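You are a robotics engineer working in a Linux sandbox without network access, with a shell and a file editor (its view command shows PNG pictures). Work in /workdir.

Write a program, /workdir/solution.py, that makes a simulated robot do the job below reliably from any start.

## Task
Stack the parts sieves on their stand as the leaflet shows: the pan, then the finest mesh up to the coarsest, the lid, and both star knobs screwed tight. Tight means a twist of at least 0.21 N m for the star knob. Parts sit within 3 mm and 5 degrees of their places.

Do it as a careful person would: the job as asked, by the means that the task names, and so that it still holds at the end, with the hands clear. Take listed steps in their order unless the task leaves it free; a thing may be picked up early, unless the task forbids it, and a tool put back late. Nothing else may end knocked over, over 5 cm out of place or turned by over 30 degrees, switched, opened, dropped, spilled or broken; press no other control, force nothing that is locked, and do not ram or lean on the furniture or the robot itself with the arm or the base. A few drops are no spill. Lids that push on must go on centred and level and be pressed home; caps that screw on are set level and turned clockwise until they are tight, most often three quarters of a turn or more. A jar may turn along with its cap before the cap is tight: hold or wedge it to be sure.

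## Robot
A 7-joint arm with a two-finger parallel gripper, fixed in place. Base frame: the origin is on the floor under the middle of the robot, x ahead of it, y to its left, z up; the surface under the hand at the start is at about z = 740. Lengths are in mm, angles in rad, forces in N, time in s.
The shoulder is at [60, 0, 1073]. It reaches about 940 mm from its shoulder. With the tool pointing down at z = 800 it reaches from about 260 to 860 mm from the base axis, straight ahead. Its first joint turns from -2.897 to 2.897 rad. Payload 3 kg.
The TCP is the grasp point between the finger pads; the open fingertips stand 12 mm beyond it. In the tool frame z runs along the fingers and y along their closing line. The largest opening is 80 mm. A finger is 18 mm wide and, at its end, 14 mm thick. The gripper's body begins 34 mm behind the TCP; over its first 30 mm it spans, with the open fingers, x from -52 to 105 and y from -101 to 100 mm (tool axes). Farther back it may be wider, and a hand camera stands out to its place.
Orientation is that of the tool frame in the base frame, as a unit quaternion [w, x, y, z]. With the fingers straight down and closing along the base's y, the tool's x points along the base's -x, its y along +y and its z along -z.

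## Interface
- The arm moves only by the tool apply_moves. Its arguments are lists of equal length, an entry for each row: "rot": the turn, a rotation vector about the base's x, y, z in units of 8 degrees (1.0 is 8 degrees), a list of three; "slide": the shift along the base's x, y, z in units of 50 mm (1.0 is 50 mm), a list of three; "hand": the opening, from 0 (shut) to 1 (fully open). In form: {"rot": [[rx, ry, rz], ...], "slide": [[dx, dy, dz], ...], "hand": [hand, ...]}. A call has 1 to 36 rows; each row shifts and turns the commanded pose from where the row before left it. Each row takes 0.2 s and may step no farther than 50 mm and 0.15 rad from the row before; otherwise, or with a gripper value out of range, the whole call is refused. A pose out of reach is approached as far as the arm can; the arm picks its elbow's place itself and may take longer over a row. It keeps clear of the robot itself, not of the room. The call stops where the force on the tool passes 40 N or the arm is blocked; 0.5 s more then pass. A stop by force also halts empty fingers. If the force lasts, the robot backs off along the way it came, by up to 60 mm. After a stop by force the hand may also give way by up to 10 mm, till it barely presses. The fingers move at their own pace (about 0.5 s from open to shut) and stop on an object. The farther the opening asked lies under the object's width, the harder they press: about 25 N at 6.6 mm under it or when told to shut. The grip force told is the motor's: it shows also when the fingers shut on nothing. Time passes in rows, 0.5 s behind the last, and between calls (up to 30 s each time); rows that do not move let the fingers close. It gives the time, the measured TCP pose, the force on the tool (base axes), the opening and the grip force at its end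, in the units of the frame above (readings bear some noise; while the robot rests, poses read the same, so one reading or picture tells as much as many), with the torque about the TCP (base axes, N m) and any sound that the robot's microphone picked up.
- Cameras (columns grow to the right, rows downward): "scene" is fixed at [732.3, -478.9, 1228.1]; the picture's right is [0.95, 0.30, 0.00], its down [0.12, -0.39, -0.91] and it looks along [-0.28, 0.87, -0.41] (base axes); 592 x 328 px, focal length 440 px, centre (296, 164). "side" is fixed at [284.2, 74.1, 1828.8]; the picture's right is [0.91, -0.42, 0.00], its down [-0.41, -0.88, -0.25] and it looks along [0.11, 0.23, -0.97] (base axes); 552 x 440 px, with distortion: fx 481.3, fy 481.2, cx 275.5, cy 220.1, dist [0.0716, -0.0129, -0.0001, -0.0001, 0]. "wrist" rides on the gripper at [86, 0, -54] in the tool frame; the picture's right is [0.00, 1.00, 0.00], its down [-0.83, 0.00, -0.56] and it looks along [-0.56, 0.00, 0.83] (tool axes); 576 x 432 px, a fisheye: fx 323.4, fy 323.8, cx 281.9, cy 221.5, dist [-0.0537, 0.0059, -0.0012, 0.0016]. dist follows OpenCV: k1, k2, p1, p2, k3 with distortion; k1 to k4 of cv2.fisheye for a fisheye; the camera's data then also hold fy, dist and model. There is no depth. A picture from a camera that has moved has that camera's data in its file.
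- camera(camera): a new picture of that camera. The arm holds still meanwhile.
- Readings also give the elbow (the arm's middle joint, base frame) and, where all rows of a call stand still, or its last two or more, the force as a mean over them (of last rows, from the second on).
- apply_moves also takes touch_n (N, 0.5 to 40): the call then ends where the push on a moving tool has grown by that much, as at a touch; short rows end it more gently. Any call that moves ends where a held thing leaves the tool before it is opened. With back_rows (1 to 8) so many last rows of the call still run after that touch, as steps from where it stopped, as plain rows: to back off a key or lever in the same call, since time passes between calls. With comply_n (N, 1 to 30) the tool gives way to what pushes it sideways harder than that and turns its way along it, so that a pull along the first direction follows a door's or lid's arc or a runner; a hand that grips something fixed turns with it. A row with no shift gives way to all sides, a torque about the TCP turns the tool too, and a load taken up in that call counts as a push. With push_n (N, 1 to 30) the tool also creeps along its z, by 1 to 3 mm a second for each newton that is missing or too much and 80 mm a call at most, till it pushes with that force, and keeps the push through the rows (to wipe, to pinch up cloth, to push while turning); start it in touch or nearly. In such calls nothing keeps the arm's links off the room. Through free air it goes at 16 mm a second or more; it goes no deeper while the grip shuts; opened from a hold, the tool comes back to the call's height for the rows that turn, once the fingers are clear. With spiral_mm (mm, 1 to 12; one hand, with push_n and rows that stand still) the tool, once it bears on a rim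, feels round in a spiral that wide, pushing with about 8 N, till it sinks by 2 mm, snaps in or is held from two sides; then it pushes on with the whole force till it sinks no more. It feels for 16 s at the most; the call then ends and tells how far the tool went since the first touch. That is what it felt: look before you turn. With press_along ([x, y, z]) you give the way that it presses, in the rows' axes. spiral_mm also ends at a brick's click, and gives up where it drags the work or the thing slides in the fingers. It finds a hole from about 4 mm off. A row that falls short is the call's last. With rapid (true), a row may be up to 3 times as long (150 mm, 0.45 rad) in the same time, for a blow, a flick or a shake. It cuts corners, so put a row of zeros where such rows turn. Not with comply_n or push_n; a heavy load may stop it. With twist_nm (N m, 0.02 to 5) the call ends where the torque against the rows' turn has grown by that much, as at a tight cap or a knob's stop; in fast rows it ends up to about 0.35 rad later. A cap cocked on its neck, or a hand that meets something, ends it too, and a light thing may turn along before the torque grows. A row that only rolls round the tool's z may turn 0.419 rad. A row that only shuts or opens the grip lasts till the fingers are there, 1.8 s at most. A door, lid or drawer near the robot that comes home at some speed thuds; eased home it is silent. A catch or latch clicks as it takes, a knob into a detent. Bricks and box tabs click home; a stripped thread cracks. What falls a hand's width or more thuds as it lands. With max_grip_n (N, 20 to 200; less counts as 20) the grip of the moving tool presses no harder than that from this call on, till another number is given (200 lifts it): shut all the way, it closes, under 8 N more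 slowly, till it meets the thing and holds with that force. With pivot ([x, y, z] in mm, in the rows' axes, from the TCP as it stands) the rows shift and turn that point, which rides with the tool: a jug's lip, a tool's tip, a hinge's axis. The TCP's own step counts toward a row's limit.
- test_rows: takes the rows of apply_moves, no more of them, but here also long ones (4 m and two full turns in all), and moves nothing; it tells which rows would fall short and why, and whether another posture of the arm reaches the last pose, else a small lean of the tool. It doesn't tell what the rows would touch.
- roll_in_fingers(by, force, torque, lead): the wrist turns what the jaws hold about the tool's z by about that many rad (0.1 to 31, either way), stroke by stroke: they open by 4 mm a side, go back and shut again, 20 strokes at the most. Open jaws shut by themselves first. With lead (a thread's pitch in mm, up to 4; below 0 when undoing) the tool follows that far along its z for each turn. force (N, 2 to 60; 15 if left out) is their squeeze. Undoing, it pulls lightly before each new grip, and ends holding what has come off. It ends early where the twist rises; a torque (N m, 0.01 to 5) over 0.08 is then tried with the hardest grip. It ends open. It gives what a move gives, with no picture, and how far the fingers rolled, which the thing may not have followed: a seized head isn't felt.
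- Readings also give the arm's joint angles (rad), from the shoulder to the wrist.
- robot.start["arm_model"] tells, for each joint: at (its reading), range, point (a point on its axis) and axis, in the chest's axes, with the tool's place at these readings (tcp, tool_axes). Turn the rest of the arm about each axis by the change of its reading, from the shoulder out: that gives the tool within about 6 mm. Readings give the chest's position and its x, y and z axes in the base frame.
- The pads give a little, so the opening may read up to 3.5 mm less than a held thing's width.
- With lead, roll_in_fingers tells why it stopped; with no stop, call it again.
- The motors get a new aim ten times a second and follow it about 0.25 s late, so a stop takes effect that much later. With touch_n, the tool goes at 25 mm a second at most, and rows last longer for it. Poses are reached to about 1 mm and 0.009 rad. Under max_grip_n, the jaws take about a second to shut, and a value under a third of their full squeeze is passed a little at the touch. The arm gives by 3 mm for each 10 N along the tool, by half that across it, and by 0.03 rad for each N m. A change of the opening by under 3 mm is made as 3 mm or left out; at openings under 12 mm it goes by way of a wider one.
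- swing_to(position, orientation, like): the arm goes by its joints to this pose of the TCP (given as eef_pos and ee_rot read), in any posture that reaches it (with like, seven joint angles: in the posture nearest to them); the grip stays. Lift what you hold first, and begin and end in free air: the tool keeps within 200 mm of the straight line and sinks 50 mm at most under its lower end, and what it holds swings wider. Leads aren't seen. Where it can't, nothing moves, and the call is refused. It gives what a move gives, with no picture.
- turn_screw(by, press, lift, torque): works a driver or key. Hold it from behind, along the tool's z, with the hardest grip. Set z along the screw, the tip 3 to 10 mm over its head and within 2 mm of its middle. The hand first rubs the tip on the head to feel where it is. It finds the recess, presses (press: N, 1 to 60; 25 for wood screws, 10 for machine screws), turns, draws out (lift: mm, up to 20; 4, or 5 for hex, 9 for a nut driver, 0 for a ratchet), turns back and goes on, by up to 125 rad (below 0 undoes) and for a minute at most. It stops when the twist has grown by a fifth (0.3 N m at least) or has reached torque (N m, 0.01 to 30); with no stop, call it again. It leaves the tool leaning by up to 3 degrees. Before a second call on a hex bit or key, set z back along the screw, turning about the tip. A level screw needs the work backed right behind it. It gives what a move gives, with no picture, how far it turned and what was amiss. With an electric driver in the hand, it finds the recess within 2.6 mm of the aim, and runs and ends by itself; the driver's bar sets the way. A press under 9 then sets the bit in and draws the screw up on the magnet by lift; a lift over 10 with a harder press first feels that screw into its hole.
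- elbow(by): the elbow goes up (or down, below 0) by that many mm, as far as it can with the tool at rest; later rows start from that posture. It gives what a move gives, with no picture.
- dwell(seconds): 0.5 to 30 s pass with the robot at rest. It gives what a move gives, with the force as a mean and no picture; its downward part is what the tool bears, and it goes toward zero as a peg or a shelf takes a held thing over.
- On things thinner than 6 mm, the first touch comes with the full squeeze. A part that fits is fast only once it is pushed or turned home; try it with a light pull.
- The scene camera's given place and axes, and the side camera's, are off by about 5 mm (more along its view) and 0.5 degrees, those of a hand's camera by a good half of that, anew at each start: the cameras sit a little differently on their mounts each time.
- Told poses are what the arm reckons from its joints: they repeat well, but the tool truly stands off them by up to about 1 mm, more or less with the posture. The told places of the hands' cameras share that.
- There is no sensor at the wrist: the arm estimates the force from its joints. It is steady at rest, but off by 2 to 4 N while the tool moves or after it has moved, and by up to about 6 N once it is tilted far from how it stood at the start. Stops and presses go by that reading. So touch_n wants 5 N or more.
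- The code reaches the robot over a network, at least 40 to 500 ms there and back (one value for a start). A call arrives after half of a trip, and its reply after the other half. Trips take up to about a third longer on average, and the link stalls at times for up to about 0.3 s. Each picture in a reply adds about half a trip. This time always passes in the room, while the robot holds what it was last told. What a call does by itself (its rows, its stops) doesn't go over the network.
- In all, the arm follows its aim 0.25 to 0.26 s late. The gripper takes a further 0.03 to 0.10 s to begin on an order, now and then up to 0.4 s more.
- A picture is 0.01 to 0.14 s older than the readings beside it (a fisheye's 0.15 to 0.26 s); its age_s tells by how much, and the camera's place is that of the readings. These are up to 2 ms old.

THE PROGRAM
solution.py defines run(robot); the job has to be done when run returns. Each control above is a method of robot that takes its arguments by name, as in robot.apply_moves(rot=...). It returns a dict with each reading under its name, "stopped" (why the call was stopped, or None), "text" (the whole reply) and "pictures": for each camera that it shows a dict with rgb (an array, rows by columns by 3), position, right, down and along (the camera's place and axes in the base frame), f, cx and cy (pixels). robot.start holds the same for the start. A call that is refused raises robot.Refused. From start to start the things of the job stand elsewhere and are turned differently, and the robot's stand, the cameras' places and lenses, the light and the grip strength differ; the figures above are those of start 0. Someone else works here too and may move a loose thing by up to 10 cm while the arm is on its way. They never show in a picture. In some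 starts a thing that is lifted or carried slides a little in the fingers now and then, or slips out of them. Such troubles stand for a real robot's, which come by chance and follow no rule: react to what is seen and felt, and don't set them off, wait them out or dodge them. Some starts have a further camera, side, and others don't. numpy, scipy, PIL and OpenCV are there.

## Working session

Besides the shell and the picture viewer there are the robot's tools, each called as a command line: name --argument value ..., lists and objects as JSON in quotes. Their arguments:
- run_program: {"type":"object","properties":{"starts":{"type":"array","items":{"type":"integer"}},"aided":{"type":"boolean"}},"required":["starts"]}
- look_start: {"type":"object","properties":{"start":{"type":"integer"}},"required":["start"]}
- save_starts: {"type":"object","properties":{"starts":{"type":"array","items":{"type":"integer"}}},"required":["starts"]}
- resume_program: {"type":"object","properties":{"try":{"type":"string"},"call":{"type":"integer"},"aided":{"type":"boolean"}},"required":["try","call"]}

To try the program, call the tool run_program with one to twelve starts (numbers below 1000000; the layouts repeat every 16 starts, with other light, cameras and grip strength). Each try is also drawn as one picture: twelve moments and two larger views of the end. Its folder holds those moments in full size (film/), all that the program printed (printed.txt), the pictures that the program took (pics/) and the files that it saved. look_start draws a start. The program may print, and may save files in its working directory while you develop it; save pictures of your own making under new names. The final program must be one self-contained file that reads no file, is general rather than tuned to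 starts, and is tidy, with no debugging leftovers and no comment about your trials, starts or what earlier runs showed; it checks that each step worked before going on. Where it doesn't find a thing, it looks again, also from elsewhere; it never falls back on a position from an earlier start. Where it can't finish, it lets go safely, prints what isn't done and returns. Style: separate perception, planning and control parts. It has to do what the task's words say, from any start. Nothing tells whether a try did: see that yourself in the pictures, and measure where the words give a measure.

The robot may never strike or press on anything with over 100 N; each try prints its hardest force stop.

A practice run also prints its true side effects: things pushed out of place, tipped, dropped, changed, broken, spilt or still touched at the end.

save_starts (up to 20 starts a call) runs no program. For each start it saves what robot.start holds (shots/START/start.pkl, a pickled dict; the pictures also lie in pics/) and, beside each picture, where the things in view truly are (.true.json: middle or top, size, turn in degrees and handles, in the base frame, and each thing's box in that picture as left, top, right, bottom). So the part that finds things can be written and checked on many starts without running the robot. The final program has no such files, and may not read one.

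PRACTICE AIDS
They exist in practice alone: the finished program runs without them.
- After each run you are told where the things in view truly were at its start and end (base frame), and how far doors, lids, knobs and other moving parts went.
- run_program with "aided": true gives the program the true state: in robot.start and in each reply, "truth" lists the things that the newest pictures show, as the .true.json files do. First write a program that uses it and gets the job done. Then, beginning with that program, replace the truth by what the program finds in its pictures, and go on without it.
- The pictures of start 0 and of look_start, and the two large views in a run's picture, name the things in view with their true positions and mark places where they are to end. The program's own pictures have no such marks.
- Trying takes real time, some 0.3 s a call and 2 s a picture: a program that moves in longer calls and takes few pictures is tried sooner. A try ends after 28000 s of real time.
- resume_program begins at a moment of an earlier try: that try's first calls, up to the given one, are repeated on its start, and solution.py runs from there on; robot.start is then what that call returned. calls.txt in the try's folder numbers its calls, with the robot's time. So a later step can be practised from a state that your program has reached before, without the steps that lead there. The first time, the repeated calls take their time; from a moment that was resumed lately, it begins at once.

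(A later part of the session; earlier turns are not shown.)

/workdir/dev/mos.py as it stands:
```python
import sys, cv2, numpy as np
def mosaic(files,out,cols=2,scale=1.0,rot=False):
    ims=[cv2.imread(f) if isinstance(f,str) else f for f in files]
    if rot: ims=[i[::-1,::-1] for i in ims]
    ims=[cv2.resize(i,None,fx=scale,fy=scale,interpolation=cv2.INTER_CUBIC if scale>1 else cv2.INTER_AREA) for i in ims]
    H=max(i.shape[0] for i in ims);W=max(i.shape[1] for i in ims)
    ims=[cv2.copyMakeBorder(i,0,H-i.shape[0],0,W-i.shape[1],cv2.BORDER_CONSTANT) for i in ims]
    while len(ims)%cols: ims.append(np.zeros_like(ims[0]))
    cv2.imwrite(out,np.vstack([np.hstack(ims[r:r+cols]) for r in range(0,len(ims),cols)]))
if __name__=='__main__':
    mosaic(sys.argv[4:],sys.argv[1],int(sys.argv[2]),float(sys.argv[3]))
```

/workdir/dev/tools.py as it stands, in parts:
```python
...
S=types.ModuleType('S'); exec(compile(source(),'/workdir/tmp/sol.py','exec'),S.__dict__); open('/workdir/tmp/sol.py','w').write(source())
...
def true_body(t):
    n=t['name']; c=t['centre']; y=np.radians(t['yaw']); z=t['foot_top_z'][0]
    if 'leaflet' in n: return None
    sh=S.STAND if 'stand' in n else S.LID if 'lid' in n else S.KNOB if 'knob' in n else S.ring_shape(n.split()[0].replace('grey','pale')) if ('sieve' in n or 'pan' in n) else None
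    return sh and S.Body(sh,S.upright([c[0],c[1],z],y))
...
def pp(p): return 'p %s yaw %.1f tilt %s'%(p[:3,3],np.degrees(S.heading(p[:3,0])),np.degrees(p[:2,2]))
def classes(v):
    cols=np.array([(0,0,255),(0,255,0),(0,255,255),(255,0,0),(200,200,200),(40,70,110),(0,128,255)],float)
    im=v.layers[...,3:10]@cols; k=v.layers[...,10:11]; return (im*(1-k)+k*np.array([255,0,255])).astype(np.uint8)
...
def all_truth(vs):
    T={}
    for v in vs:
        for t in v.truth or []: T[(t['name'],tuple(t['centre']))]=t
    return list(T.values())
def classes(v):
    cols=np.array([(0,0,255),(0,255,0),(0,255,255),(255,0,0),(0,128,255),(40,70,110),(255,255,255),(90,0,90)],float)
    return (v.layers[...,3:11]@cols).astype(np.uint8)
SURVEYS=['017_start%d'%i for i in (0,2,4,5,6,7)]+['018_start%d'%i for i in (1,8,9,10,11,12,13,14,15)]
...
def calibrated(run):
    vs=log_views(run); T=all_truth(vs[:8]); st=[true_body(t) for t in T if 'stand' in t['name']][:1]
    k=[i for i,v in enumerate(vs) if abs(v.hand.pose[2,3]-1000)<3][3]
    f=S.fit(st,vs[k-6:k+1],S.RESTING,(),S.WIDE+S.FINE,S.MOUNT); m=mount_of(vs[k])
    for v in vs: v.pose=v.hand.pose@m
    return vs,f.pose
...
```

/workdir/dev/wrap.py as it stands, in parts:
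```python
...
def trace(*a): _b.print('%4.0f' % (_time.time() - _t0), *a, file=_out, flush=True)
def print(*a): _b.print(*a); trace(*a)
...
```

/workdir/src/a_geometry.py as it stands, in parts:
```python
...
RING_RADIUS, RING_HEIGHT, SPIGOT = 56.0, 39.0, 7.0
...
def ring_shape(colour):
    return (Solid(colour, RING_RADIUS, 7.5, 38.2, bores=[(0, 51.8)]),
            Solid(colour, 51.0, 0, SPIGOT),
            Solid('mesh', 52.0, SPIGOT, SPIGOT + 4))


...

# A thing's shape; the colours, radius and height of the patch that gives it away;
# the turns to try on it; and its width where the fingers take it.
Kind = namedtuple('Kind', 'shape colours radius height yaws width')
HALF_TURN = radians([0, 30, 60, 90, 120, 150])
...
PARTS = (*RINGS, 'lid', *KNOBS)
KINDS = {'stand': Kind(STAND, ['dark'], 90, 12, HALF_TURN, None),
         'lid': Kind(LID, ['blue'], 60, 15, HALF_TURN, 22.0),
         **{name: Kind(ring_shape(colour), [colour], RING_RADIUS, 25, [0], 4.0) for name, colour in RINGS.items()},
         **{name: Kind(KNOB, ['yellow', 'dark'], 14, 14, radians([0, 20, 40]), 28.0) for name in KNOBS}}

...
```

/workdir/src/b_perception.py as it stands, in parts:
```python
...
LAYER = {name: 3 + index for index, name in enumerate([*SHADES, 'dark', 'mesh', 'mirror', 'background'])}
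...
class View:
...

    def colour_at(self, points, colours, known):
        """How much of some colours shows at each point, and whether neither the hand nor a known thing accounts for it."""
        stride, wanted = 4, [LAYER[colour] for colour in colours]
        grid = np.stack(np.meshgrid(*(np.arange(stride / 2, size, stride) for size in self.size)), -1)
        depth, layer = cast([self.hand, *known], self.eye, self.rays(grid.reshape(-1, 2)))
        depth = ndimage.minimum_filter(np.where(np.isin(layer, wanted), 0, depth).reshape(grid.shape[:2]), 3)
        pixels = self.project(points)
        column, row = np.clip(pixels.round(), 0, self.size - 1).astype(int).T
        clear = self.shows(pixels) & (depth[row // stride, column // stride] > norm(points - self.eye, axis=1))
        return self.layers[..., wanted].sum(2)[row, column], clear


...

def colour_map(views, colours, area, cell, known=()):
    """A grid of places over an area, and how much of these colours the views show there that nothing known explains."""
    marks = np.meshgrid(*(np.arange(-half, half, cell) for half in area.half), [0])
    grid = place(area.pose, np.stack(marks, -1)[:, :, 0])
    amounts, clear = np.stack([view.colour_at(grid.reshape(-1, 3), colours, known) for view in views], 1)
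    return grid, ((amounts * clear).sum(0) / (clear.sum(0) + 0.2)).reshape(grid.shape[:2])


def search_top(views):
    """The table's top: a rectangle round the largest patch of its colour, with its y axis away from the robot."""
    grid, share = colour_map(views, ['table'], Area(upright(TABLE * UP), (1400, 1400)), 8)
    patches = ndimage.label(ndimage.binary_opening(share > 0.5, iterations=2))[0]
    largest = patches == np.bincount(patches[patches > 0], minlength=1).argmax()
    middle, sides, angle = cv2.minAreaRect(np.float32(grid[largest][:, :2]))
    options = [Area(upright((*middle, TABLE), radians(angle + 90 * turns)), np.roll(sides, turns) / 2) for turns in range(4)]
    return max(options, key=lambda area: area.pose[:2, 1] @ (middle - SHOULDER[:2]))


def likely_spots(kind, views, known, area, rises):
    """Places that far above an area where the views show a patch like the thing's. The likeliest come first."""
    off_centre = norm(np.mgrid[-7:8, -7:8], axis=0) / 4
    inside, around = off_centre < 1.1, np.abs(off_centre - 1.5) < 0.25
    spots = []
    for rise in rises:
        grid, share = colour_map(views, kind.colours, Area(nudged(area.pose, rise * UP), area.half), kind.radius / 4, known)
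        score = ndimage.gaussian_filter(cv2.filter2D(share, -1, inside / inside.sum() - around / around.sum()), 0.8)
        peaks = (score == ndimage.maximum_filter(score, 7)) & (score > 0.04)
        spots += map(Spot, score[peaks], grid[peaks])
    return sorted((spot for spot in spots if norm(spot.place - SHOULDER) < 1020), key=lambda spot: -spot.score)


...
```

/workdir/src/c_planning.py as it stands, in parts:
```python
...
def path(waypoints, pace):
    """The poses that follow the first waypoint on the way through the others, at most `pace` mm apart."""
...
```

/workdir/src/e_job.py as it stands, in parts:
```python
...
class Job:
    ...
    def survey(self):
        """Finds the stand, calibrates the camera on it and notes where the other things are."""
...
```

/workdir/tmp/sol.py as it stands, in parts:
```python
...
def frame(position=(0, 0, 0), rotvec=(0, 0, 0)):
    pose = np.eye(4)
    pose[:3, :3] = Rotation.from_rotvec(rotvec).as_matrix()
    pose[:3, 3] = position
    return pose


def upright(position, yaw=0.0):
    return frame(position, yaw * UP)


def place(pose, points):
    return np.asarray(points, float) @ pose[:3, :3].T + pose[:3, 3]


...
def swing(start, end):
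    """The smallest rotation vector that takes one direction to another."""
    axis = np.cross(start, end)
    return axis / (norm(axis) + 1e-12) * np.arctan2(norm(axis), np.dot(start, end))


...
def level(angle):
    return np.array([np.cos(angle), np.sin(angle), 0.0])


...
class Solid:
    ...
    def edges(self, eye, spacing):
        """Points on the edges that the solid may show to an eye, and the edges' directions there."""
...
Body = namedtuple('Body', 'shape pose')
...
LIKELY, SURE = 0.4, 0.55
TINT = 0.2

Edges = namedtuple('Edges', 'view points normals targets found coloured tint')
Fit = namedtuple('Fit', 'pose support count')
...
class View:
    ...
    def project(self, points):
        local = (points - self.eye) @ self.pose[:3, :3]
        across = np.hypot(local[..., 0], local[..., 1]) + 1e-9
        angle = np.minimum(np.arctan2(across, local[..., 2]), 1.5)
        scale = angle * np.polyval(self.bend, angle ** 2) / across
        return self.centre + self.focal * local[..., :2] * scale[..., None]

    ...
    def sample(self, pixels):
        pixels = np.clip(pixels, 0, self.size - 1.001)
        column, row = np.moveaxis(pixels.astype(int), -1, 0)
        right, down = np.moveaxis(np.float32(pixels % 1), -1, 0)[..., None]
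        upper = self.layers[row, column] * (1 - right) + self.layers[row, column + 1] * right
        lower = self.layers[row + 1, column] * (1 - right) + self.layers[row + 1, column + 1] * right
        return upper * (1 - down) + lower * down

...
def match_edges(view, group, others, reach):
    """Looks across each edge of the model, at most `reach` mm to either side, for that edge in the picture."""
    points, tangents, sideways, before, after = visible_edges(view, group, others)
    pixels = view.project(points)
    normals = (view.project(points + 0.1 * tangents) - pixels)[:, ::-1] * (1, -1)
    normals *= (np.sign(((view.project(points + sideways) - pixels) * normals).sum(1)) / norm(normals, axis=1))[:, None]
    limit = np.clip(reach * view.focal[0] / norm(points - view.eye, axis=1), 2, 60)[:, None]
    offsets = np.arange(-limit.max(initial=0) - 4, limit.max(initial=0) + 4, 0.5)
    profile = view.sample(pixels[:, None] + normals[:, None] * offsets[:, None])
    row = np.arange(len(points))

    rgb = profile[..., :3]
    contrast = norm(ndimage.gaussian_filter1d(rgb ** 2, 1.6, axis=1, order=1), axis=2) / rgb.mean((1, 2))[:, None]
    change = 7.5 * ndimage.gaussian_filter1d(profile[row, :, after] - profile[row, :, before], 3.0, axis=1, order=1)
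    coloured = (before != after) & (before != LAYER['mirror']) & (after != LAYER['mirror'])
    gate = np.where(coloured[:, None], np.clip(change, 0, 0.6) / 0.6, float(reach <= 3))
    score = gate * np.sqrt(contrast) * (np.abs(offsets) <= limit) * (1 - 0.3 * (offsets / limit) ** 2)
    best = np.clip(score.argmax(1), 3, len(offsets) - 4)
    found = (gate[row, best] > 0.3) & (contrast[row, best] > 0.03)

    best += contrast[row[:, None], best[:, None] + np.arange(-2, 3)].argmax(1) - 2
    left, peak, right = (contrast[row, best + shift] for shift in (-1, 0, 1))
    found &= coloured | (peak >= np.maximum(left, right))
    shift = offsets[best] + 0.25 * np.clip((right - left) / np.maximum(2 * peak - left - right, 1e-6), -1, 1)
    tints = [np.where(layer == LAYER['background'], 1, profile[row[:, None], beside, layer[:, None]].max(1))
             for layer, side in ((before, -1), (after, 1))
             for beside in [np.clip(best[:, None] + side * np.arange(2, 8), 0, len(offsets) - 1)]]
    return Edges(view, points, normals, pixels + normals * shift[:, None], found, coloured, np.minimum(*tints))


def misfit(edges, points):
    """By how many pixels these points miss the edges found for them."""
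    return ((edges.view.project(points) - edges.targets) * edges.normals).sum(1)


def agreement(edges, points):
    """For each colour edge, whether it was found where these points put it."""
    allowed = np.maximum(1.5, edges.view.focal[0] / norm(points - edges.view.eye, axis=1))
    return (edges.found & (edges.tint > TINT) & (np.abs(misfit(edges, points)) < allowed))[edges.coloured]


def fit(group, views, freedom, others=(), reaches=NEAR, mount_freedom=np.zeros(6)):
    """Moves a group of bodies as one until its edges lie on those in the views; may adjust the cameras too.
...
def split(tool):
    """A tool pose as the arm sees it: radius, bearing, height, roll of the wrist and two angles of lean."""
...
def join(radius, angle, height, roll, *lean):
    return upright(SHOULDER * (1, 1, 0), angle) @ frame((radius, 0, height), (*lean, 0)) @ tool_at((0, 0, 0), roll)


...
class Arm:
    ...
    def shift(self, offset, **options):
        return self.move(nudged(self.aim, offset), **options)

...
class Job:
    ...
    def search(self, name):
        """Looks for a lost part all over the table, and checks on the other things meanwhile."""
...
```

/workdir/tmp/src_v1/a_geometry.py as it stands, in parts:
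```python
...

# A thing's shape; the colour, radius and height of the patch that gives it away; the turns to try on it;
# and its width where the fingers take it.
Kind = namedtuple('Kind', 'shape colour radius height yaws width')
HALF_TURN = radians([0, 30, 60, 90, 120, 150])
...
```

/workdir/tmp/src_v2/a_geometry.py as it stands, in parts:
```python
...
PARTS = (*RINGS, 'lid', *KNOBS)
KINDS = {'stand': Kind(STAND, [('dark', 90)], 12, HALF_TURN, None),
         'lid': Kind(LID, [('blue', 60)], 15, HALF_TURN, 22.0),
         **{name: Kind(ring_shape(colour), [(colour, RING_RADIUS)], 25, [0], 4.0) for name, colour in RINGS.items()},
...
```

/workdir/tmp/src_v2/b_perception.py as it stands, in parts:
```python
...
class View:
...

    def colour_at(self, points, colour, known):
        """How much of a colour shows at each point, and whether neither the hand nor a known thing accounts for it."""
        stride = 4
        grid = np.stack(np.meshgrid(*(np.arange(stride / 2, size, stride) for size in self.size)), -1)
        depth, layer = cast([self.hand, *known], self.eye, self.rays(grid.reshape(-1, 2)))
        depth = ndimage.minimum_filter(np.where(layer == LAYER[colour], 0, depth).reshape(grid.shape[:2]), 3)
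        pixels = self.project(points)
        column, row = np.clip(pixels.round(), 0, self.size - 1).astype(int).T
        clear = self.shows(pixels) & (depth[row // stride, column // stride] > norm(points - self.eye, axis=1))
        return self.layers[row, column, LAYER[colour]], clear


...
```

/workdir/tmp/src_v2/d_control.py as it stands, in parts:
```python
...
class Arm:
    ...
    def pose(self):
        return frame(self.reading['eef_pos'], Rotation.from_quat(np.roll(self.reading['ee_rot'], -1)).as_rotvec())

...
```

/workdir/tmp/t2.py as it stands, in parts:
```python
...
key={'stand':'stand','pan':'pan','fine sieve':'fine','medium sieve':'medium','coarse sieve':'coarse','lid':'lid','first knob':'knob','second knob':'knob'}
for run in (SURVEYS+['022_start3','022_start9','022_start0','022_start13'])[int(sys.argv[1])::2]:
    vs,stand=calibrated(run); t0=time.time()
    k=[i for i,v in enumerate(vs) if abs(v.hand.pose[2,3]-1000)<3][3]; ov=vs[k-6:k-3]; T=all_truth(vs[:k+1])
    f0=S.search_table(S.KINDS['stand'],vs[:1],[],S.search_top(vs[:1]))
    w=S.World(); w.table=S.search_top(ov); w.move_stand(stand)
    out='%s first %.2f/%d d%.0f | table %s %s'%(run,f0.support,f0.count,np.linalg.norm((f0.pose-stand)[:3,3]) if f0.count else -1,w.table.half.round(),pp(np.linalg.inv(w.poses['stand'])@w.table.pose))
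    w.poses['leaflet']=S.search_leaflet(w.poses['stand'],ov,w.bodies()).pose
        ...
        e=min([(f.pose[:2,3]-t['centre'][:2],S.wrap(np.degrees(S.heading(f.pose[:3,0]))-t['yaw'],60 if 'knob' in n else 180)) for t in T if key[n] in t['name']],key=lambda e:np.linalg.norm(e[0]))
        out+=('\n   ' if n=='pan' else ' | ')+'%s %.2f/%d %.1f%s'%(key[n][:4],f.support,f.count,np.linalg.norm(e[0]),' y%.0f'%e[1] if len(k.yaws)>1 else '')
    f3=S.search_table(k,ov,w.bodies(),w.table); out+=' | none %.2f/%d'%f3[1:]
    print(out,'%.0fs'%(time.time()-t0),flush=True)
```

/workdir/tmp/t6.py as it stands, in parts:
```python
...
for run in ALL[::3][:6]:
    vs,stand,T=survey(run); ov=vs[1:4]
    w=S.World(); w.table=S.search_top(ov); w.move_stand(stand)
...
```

View /workdir/tmp/a.png

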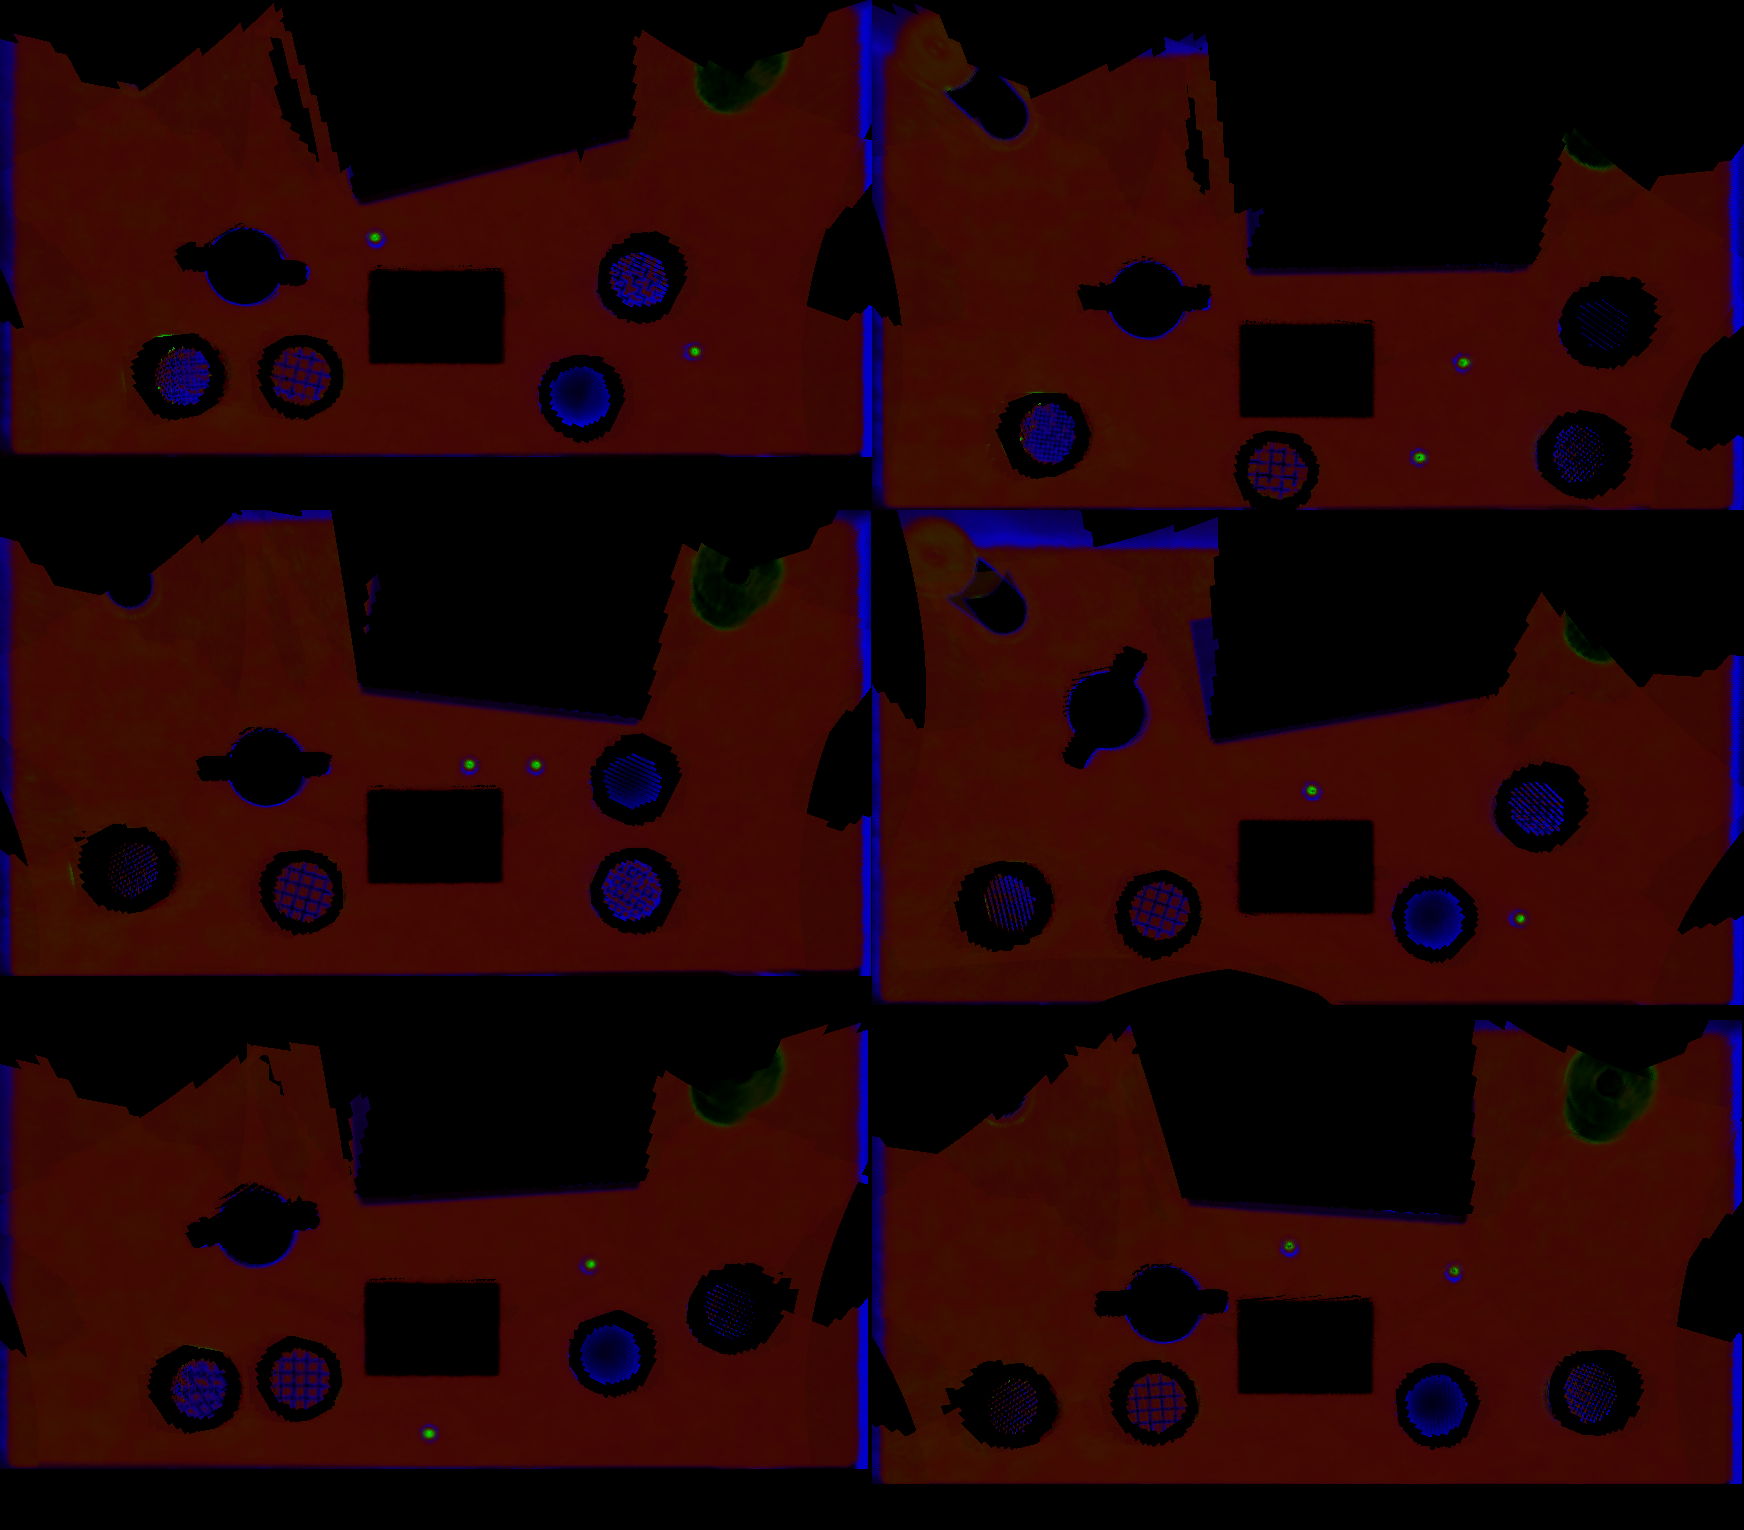

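```bash
cd /workdir; cat > dev/ed.py <<'E'
A='src/a_geometry.py'; B='src/b_perception.py'; C='src/c_planning.py'; D='src/d_control.py'; J='src/e_job.py'
def sub(f,a,b,n=1):
    s=open(f).read(); assert s.count(a)>=1,(f,a); assert n==0 or s.count(a)==n,(f,a,s.count(a)); open(f,'w').write(s.replace(a,b))
def between(f,a,b,new):
    s=open(f).read(); i=s.index(a); j=s.index(b,i+1); open(f,'w').write(s[:i]+new+s[j:])
E
python3 - <<'E'
import sys; sys.path.insert(0,'dev')
from ed import *
sub(A,"the colours, radius and height","the colour, radius and height")
sub(A,"'shape colours radius","'shape colour radius")
sub(A,"['dark'], 90","'dark', 90"); sub(A,"['blue'], 60","'blue', 60"); sub(A,"[colour], RING_RADIUS","colour, RING_RADIUS"); sub(A,"['yellow', 'dark'], 14, 14","'yellow', 8, 14")
sub(B,"""    def colour_at(self, points, colours, known):
        \"\"\"How much of some colours shows at each point, and whether neither the hand nor a known thing accounts for it.\"\"\"
        stride, wanted = 4, [LAYER[colour] for colour in colours]""","""    def colour_at(self, points, colour, known):
        \"\"\"How much of a colour shows at each point, and whether neither the hand nor a known thing accounts for it.\"\"\"
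        stride = 4""")
sub(B,"np.where(np.isin(layer, wanted), 0, depth)","np.where(layer == LAYER[colour], 0, depth)")
sub(B,"return self.layers[..., wanted].sum(2)[row, column], clear","return self.layers[row, column, LAYER[colour]], clear")
sub(B,"def colour_map(views, colours,","def colour_map(views, colour,"); sub(B,"how much of these colours","how much of a colour"); sub(B,"reshape(-1, 3), colours, known)","reshape(-1, 3), colour, known)")
sub(B,"colour_map(views, ['table']","colour_map(views, 'table'"); sub(B,"kind.colours","kind.colour")
s=open('tmp/t2.py').read()
s=s.replace("(SURVEYS+['022_start3','022_start9','022_start0','022_start13'])","ALL").replace("vs,stand=calibrated(run)","vs,stand,T=survey(run)").replace("k=[i for i,v in enumerate(vs) if abs(v.hand.pose[2,3]-1000)<3][3]; ov=vs[k-6:k-3]; T=all_truth(vs[:k+1])","ov=vs[1:4]").replace(" | table %s %s'%(run,","'%(run,").replace(",w.table.half.round(),pp(np.linalg.inv(w.poses['stand'])@w.table.pose))",")").replace("'\\n   ' if n=='pan' else ","")
open('tmp/t2.py','w').write(s)
E
(python3 tmp/t2.py 0 > tmp/o0 2>&1 & python3 tmp/t2.py 1 > tmp/o1 2>&1; wait); cat tmp/o0 tmp/o1 | cut -d'|' -f1,2,7-
```

```text
017_start0 first 0.82/99 d1 | pan 0.66/158 1.3 | spots 0.33* 0.33* 0.09 0.06 | knob 0.67/188 0.9 y-1 | knob 0.58/151 0.9 y-3 | none 0.08/144 9s
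017_start4 first 0.85/96 d0 | pan 0.60/179 1.6 | spots 0.32* 0.27* | knob 0.73/179 1.9 y-6 | knob 0.63/188 2.9 y0 | none 0.00/0 7s
017_start6 first 0.78/101 d1 | pan 0.55/184 1.2 | spots 0.36* 0.34* | knob 0.59/201 1.0 y5 | knob 0.44/191 1.0 y-3 | none 0.00/0 7s
018_start1 first 0.84/101 d0 | pan 0.60/152 0.6 | spots 0.37* 0.33* 0.04 0.04 | knob 0.67/188 0.1 y2 | knob 0.58/194 0.9 y2 | none 0.04/74 10s
018_start9 first 0.79/92 d0 | pan 0.58/186 0.3 | spots 0.28* 0.20* 0.06 | knob 0.77/190 0.5 y-1 | knob 0.47/133 0.8 y2 | none 0.02/118 8s
018_start11 first 0.62/72 d1 | pan 0.65/174 0.5 | spots 0.35* 0.35* | knob 0.57/154 0.4 y1 | knob 0.51/189 0.8 y2 | none 0.00/0 7s
018_start13 first 0.82/99 d1 | pan 0.60/187 1.5 | spots 0.39* 0.31* 0.05 0.04 | knob 0.63/184 1.0 y2 | knob 0.42/191 1.8 y5 | none 0.00/136 8s
018_start15 first 0.76/48 d1 | pan 0.63/182 0.6 | spots 0.37* 0.34* | knob 0.58/131 0.5 y2 | knob 0.44/129 0.4 y2 | none 0.00/0 7s
022_start9 first 0.83/92 d1 | pan 0.62/183 0.1 | spots 0.29* 0.20* | knob 0.79/193 0.4 y3 | knob 0.45/135 0.4 y-0 | none 0.00/0 7s
022_start13 first 0.84/99 d1 | pan 0.63/188 1.1 | spots 0.41* 0.31* 0.10 0.05 | knob 0.58/192 0.4 y-4 | knob 0.43/189 0.9 y-9 | none 0.03/115 8s
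017_start2 first 0.83/72 d1 | pan 0.61/174 0.5 | spots 0.39* 0.36* | knob 0.67/188 0.7 y6 | knob 0.62/193 0.5 y0 | none 0.00/0 7s
017_start5 first 0.68/61 d1 | pan 0.65/115 3.0 | spots 0.35* 0.33* 0.06 | knob 0.67/200 1.3 y-2 | knob 0.66/188 2.2 y1 | none 0.03/105 8s
017_start7 first 0.85/139 d1 | pan 0.63/181 1.0 | spots 0.40* 0.35* | knob 0.65/195 1.4 y7 | knob 0.60/132 1.9 y-2 | none 0.00/0 8s
018_start8 first 0.80/114 d0 | pan 0.53/144 0.7 | spots 0.36* 0.32* 0.08 0.07 | knob 0.71/192 1.2 y-2 | knob 0.57/200 1.4 y2 | none 0.00/63 9s
018_start10 first 0.86/118 d0 | pan 0.64/177 0.4 | spots 0.34* 0.29* 0.05 0.05 | knob 0.75/193 0.3 y-3 | knob 0.50/194 0.8 y4 | none 0.00/66 10s
018_start12 first 0.84/113 d1 | pan 0.61/182 0.8 | spots 0.32* 0.26* | knob 0.75/144 1.8 y1 | knob 0.62/190 1.0 y-1 | none 0.00/0 7s
018_start14 first 0.67/71 d2 | pan 0.65/182 0.1 | spots 0.42* 0.31* | knob 0.44/162 0.1 y-1 | knob 0.40/188 0.3 y2 | none 0.00/0 6s
022_start3 first 0.67/72 d1 | pan 0.65/194 0.9 | spots 0.22* 0.20* 0.04 | knob 0.61/187 1.7 y2 | knob 0.52/179 1.3 y1 | none 0.00/134 8s
022_start0 first 0.82/99 d0 | pan 0.66/161 0.6 | spots 0.37* 0.34* 0.04 0.04 | knob 0.66/185 0.6 y2 | knob 0.54/156 0.6 y-0 | none 0.05/139 9s
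```

```bash
cd /workdir; cat > tmp/t6.py <<'E'
import sys,time; sys.path.insert(0,'/workdir/dev')
from tools import *
ims=[]
for run in ['018_start14','018_start13','017_start6','018_start9','022_start3','018_start15']:
    vs,stand,T=survey(run)
    v=vs[2]
    for t in [t for t in T if 'knob' in t['name']][:2]:
        p=v.project(np.array(t['centre'],float)).round().astype(int); sl=np.s_[p[1]-18:p[1]+18,p[0]-18:p[0]+18]
        a=v.pic['rgb'][sl][...,::-1]; b=classes(v)[sl]
        ims+=[cv2.resize(x,None,fx=6,fy=6,interpolation=0) for x in (a,b)]
        ring=S.place(S.upright([*t['centre'][:2],757]),[11.5*S.level(a) for a in np.arange(0,6.28,.5)])
        L=v.sample(v.project(ring)); around=v.sample(v.project(S.place(S.upright([*t['centre'][:2],740]),[24*S.level(a) for a in np.arange(0,6.28,.5)])))
        st=v.sample(v.project(S.place(stand,[(x,y,11.5) for x in (-80,80) for y in (-50,50)])))
        print(run,'knob',np.median(L[:,:3],0),'table near',np.median(around[:,:3],0),'min',around[:,1].min().round(2),'stand',np.median(st[:,:3],0), 'raw table',np.median(a.reshape(-1,3),0))
mosaic(ims,'tmp/a.png',8,1)
E
python3 tmp/t6.py
```

```text
018_start14 knob [0.96 0.76 0.59] table near [1.28 0.92 0.67] min 0.79 stand [0.93 0.92 0.91] raw table [ 60.  82. 113.]
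018_start14 knob [0.86 0.69 0.57] table near [1.22 0.9  0.66] min 0.79 stand [0.93 0.92 0.91] raw table [ 57.  77. 105.]
018_start13 knob [0.94 0.78 0.66] table near [1.26 0.9  0.68] min 0.82 stand [1.03 0.99 0.98] raw table [ 58.  79. 108.]
018_start13 knob [1.12 0.86 0.65] table near [1.26 0.88 0.67] min 0.85 stand [1.03 0.99 0.98] raw table [ 60.   83.5 116. ]
017_start6 knob [0.82 0.64 0.51] table near [1.17 0.82 0.61] min 0.71 stand [0.98 0.95 0.96] raw table [ 55.  75. 106.]
017_start6 knob [0.93 0.78 0.63] table near [1.26 0.91 0.71] min 0.78 stand [0.98 0.95 0.96] raw table [ 63.  83. 116.]
018_start9 knob [0.8  0.67 0.56] table near [1.29 0.91 0.68] min 0.7 stand [0.98 0.96 0.95] raw table [42. 61. 90.]
018_start9 knob [0.91 0.79 0.73] table near [1.24 0.87 0.65] min 0.72 stand [0.98 0.96 0.95] raw table [41. 57. 83.]
022_start3 knob [0.73 0.6  0.46] table near [1.26 0.9  0.66] min 0.64 stand [1.   0.97 0.96] raw table [ 48.   71.5 106. ]
022_start3 knob [0.74 0.61 0.52] table near [1.21 0.87 0.64] min 0.71 stand [1.   0.97 0.96] raw table [ 45.  68. 100.]
018_start15 knob [0.85 0.71 0.57] table near [1.24 0.87 0.63] min 0.78 stand [0.97 0.95 0.94] raw table [52. 68. 95.]
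018_start15 knob [1.05 0.82 0.58] table near [1.29 0.92 0.67] min 0.82 stand [0.97 0.95 0.94] raw table [ 58.  76. 106.]
```

View /workdir/tmp/a.png

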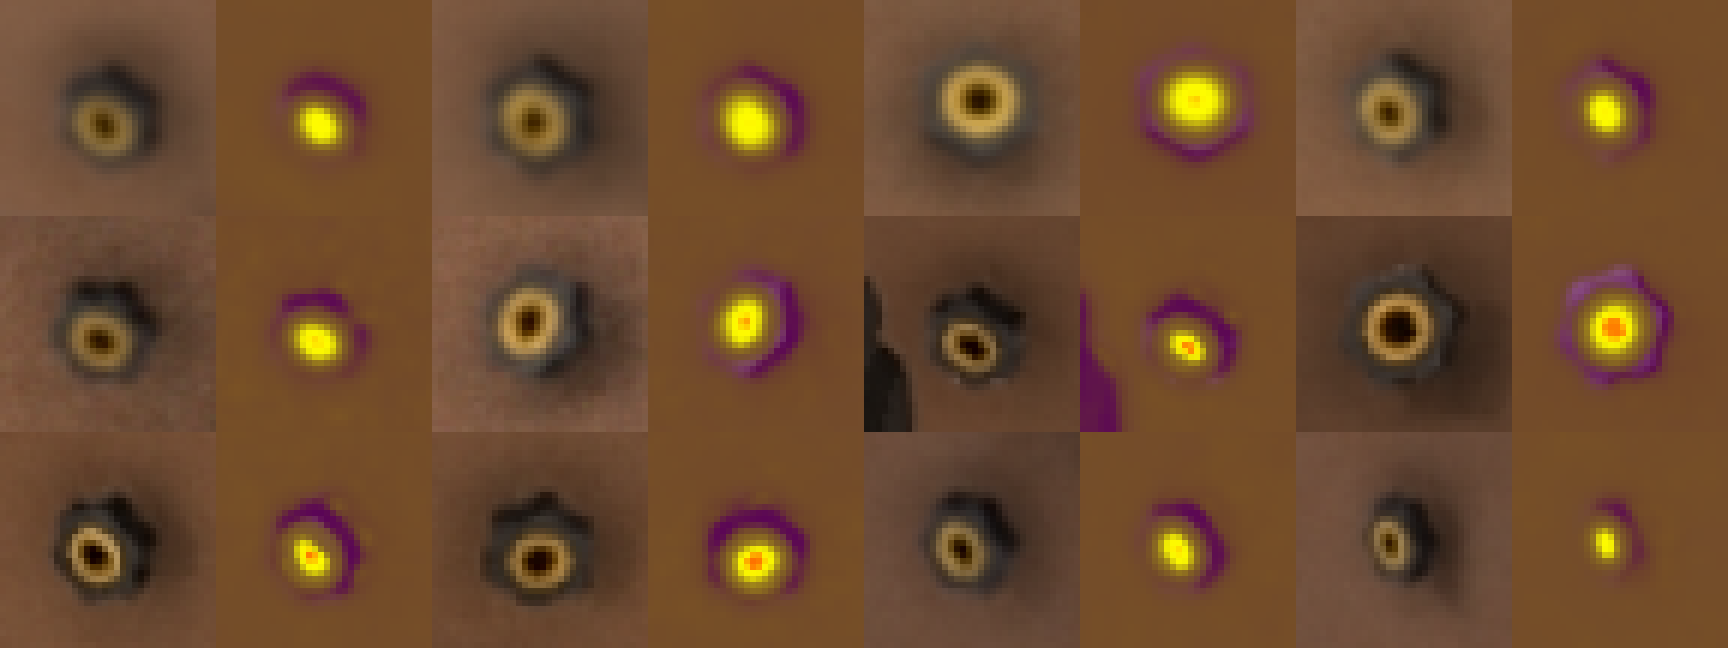

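```bash
cd /workdir; python3 - <<'E'
import sys; sys.path.insert(0,'dev')
from ed import *
between(B,"    tints = [np.where(layer","def misfit",'''    for layer, side in ((before, -1), (after, 1)):
        beside = np.clip(best[:, None] + side * np.arange(2, 8), 0, len(offsets) - 1)
        tinted = profile[row[:, None], beside, layer[:, None]].max(1) >= LEAST_TINT[layer]
        genuine = tinted if side < 0 else genuine & tinted
    return Edges(view, points, normals, pixels + normals * shift[:, None], found, coloured, genuine)


''')
sub(B,"found coloured tint'","found coloured genuine'"); sub(B,"(edges.tint > TINT)","edges.genuine")
sub(B,"\nTINT = 0.2","\nLEAST_TINT = np.zeros(14)")
E
cat > tmp/t6.py <<'E'
import sys,time; sys.path.insert(0,'/workdir/dev')
from tools import *
def settings():
    for vivid,grey in ((0,0),(.2,.2),(.3,0),(.3,.05),(.3,.1),(.5,.05)):
        S.LEAST_TINT[:]=0; S.LEAST_TINT[3:7]=vivid; S.LEAST_TINT[9:11]=grey; yield
def show(tag,g,vs,oth,free=S.RESTING):
    print(tag,' '.join('%.2f'%S.fit(g,vs,free,oth,(1,)).support for _ in settings()),flush=True)
for run in ['018_start14','018_start13','017_start6','022_start9','018_start8']:
    vs,stand,T=survey(run); ov=vs[1:4]; B=[(t['name'],true_body(t)) for t in T if true_body(t)]
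    for n,b in B:
        if 'knob' in n or 'pan' in n or 'medium' in n:
            o=[x for m,x in B if x is not b]; show(run+' '+n[:12],[b._replace(pose=S.fit([b],ov,S.RESTING,o).pose)],ov,o)
import re
for l in open('runs/022_start9/trace.txt'):
    m=re.search(r'see (first|second) knob (0\.\d+)/\d+ p \[(.*?)\] yaw (\S+)',l)
    if m and int(l.split()[0])<100:
        vs,stand,T=survey('022_start9'); show('false? '+l[:70],[S.Body(S.KNOB,S.upright(np.array(m[3].split(),float),np.radians(float(m[4]))))],vs[1:4],[])
vs,stand=calibrated('022_start13'); last=None
for l in open('runs/022_start13/trace.txt'):
    m=re.search(r'#(\d+) pic',l)
    if m: last=int(m[1])
    m=re.search(r'tumbled second knob \[.*?\] (\d) (0\.\d+)/\d+ p \[(.*?)\] yaw (\S+) tilt \[(.*?)\]',l)
    if m and float(m[2])>.45:
        k=[i for i,v in enumerate(vs) if v.call==last][0]; tx,ty=np.radians(np.array(m[5].split(),float))
        z=np.array([tx,ty,np.sqrt(1-tx*tx-ty*ty)]); best=None
        for sg in (1,-1):
          for yaw in (0,.35,.7):
            p=S.frame(np.array(m[3].split(),float),S.swing(S.UP,z*(1,1,sg)))@S.upright((0,0,0),yaw); S.LEAST_TINT[:]=0
            f=S.fit([S.Body(S.KNOB,p)],vs[k+1-int(m[1]):k+1],S.IN_HAND,()); best=f if best is None or f.support>best.support else best
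        show('false tumbled '+m[2],[S.Body(S.KNOB,best.pose)],vs[k+1-int(m[1]):k+1],[],S.IN_HAND)
E
python3 tmp/t6.py
```

```text
018_start14 grey catch p 0.81 0.81 0.81 0.81 0.81 0.81
018_start14 green medium 0.72 0.72 0.72 0.72 0.72 0.72
018_start14 star knob 0.60 0.40 0.57 0.49 0.41 0.47
018_start14 star knob 0.57 0.41 0.54 0.53 0.50 0.51
018_start13 grey catch p 0.73 0.73 0.73 0.73 0.73 0.73
018_start13 green medium 0.72 0.72 0.72 0.72 0.72 0.72
018_start13 star knob 0.70 0.62 0.69 0.69 0.67 0.68
018_start13 star knob 0.59 0.43 0.57 0.51 0.49 0.48
017_start6 grey catch p 0.71 0.71 0.71 0.71 0.71 0.71
017_start6 green medium 0.81 0.81 0.81 0.81 0.81 0.81
017_start6 star knob 0.62 0.42 0.60 0.55 0.47 0.52
017_start6 star knob 0.68 0.60 0.66 0.63 0.62 0.63
022_start9 grey catch p 0.81 0.81 0.81 0.81 0.81 0.81
022_start9 green medium 0.79 0.79 0.79 0.79 0.79 0.79
022_start9 star knob 0.57 0.45 0.51 0.47 0.47 0.45
022_start9 star knob 0.83 0.77 0.79 0.79 0.78 0.74
018_start8 grey catch p 0.71 0.71 0.71 0.71 0.71 0.71
018_start8 green medium 0.69 0.69 0.69 0.69 0.69 0.69
018_start8 star knob 0.76 0.69 0.76 0.72 0.72 0.72
018_start8 star knob 0.66 0.54 0.65 0.60 0.59 0.57
false?   48     see first knob 0.50/47 p [1064.19   41.02  740.  ] yaw 37.5 t 0.48 0.33 0.33 0.33 0.33 0.33
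false?   50     see second knob 0.84/190 p [493.93 275.5  740.  ] yaw 24.8 ti 0.83 0.79 0.82 0.82 0.81 0.78
false tumbled 0.60 0.75 0.69 0.69 0.69 0.69 0.69
false tumbled 0.48 0.47 0.37 0.37 0.37 0.37 0.37
false tumbled 0.47 0.39 0.31 0.31 0.31 0.31 0.31
false tumbled 0.64 0.44 0.32 0.32 0.32 0.32 0.32/workdir/tmp/t6.py:25: RuntimeWarning: invalid value encountered in sqrt
  z=np.array([tx,ty,np.sqrt(1-tx*tx-ty*ty)]); best=None
Traceback (most recent call last):
  File "/workdir/tmp/t6.py", line 29, in <module>
    f=S.fit([S.Body(S.KNOB,p)],vs[k+1-int(m[1]):k+1],S.IN_HAND,()); best=f if best is None or f.support>best.support else best
  File "/workdir/tmp/sol.py", line 442, in fit
    matches = [match_edges(view, placed, others, reach) for view in views]
               ~~~~~~~~~~~^^^^^^^^^^^^^^^^^^^^^^^^^^^^^
  File "/workdir/tmp/sol.py", line 391, in match_edges
    points, tangents, sideways, before, after = visible_edges(view, group, others)
                                                ~~~~~~~~~~~~~^^^^^^^^^^^^^^^^^^^^^
  File "/workdir/tmp/sol.py", line 371, in visible_edges
    local, directions = solid.edges(eye, spacing)
                        ~~~~~~~~~~~^^^^^^^^^^^^^^
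  File "/workdir/tmp/sol.py", line 142, in edges
    ring = self.section(spacing)
  File "/workdir/tmp/sol.py", line 130, in section
    angle = steps(0, 2 * np.pi, spacing / radius, least=9)[1:]
            ~~~~~^^^^^^^^^^^^^^^^^^^^^^^^^^^^^^^^^^^^^^^^^
  File "/workdir/tmp/sol.py", line 75, in steps
    return np.linspace(low, high, max(least, int(np.ceil((high - low) / spacing)) + 1))
                                             ~~~^^^^^^^^^^^^^^^^^^^^^^^^^^^^^^^^^
ValueError: cannot convert float NaN to integer
```

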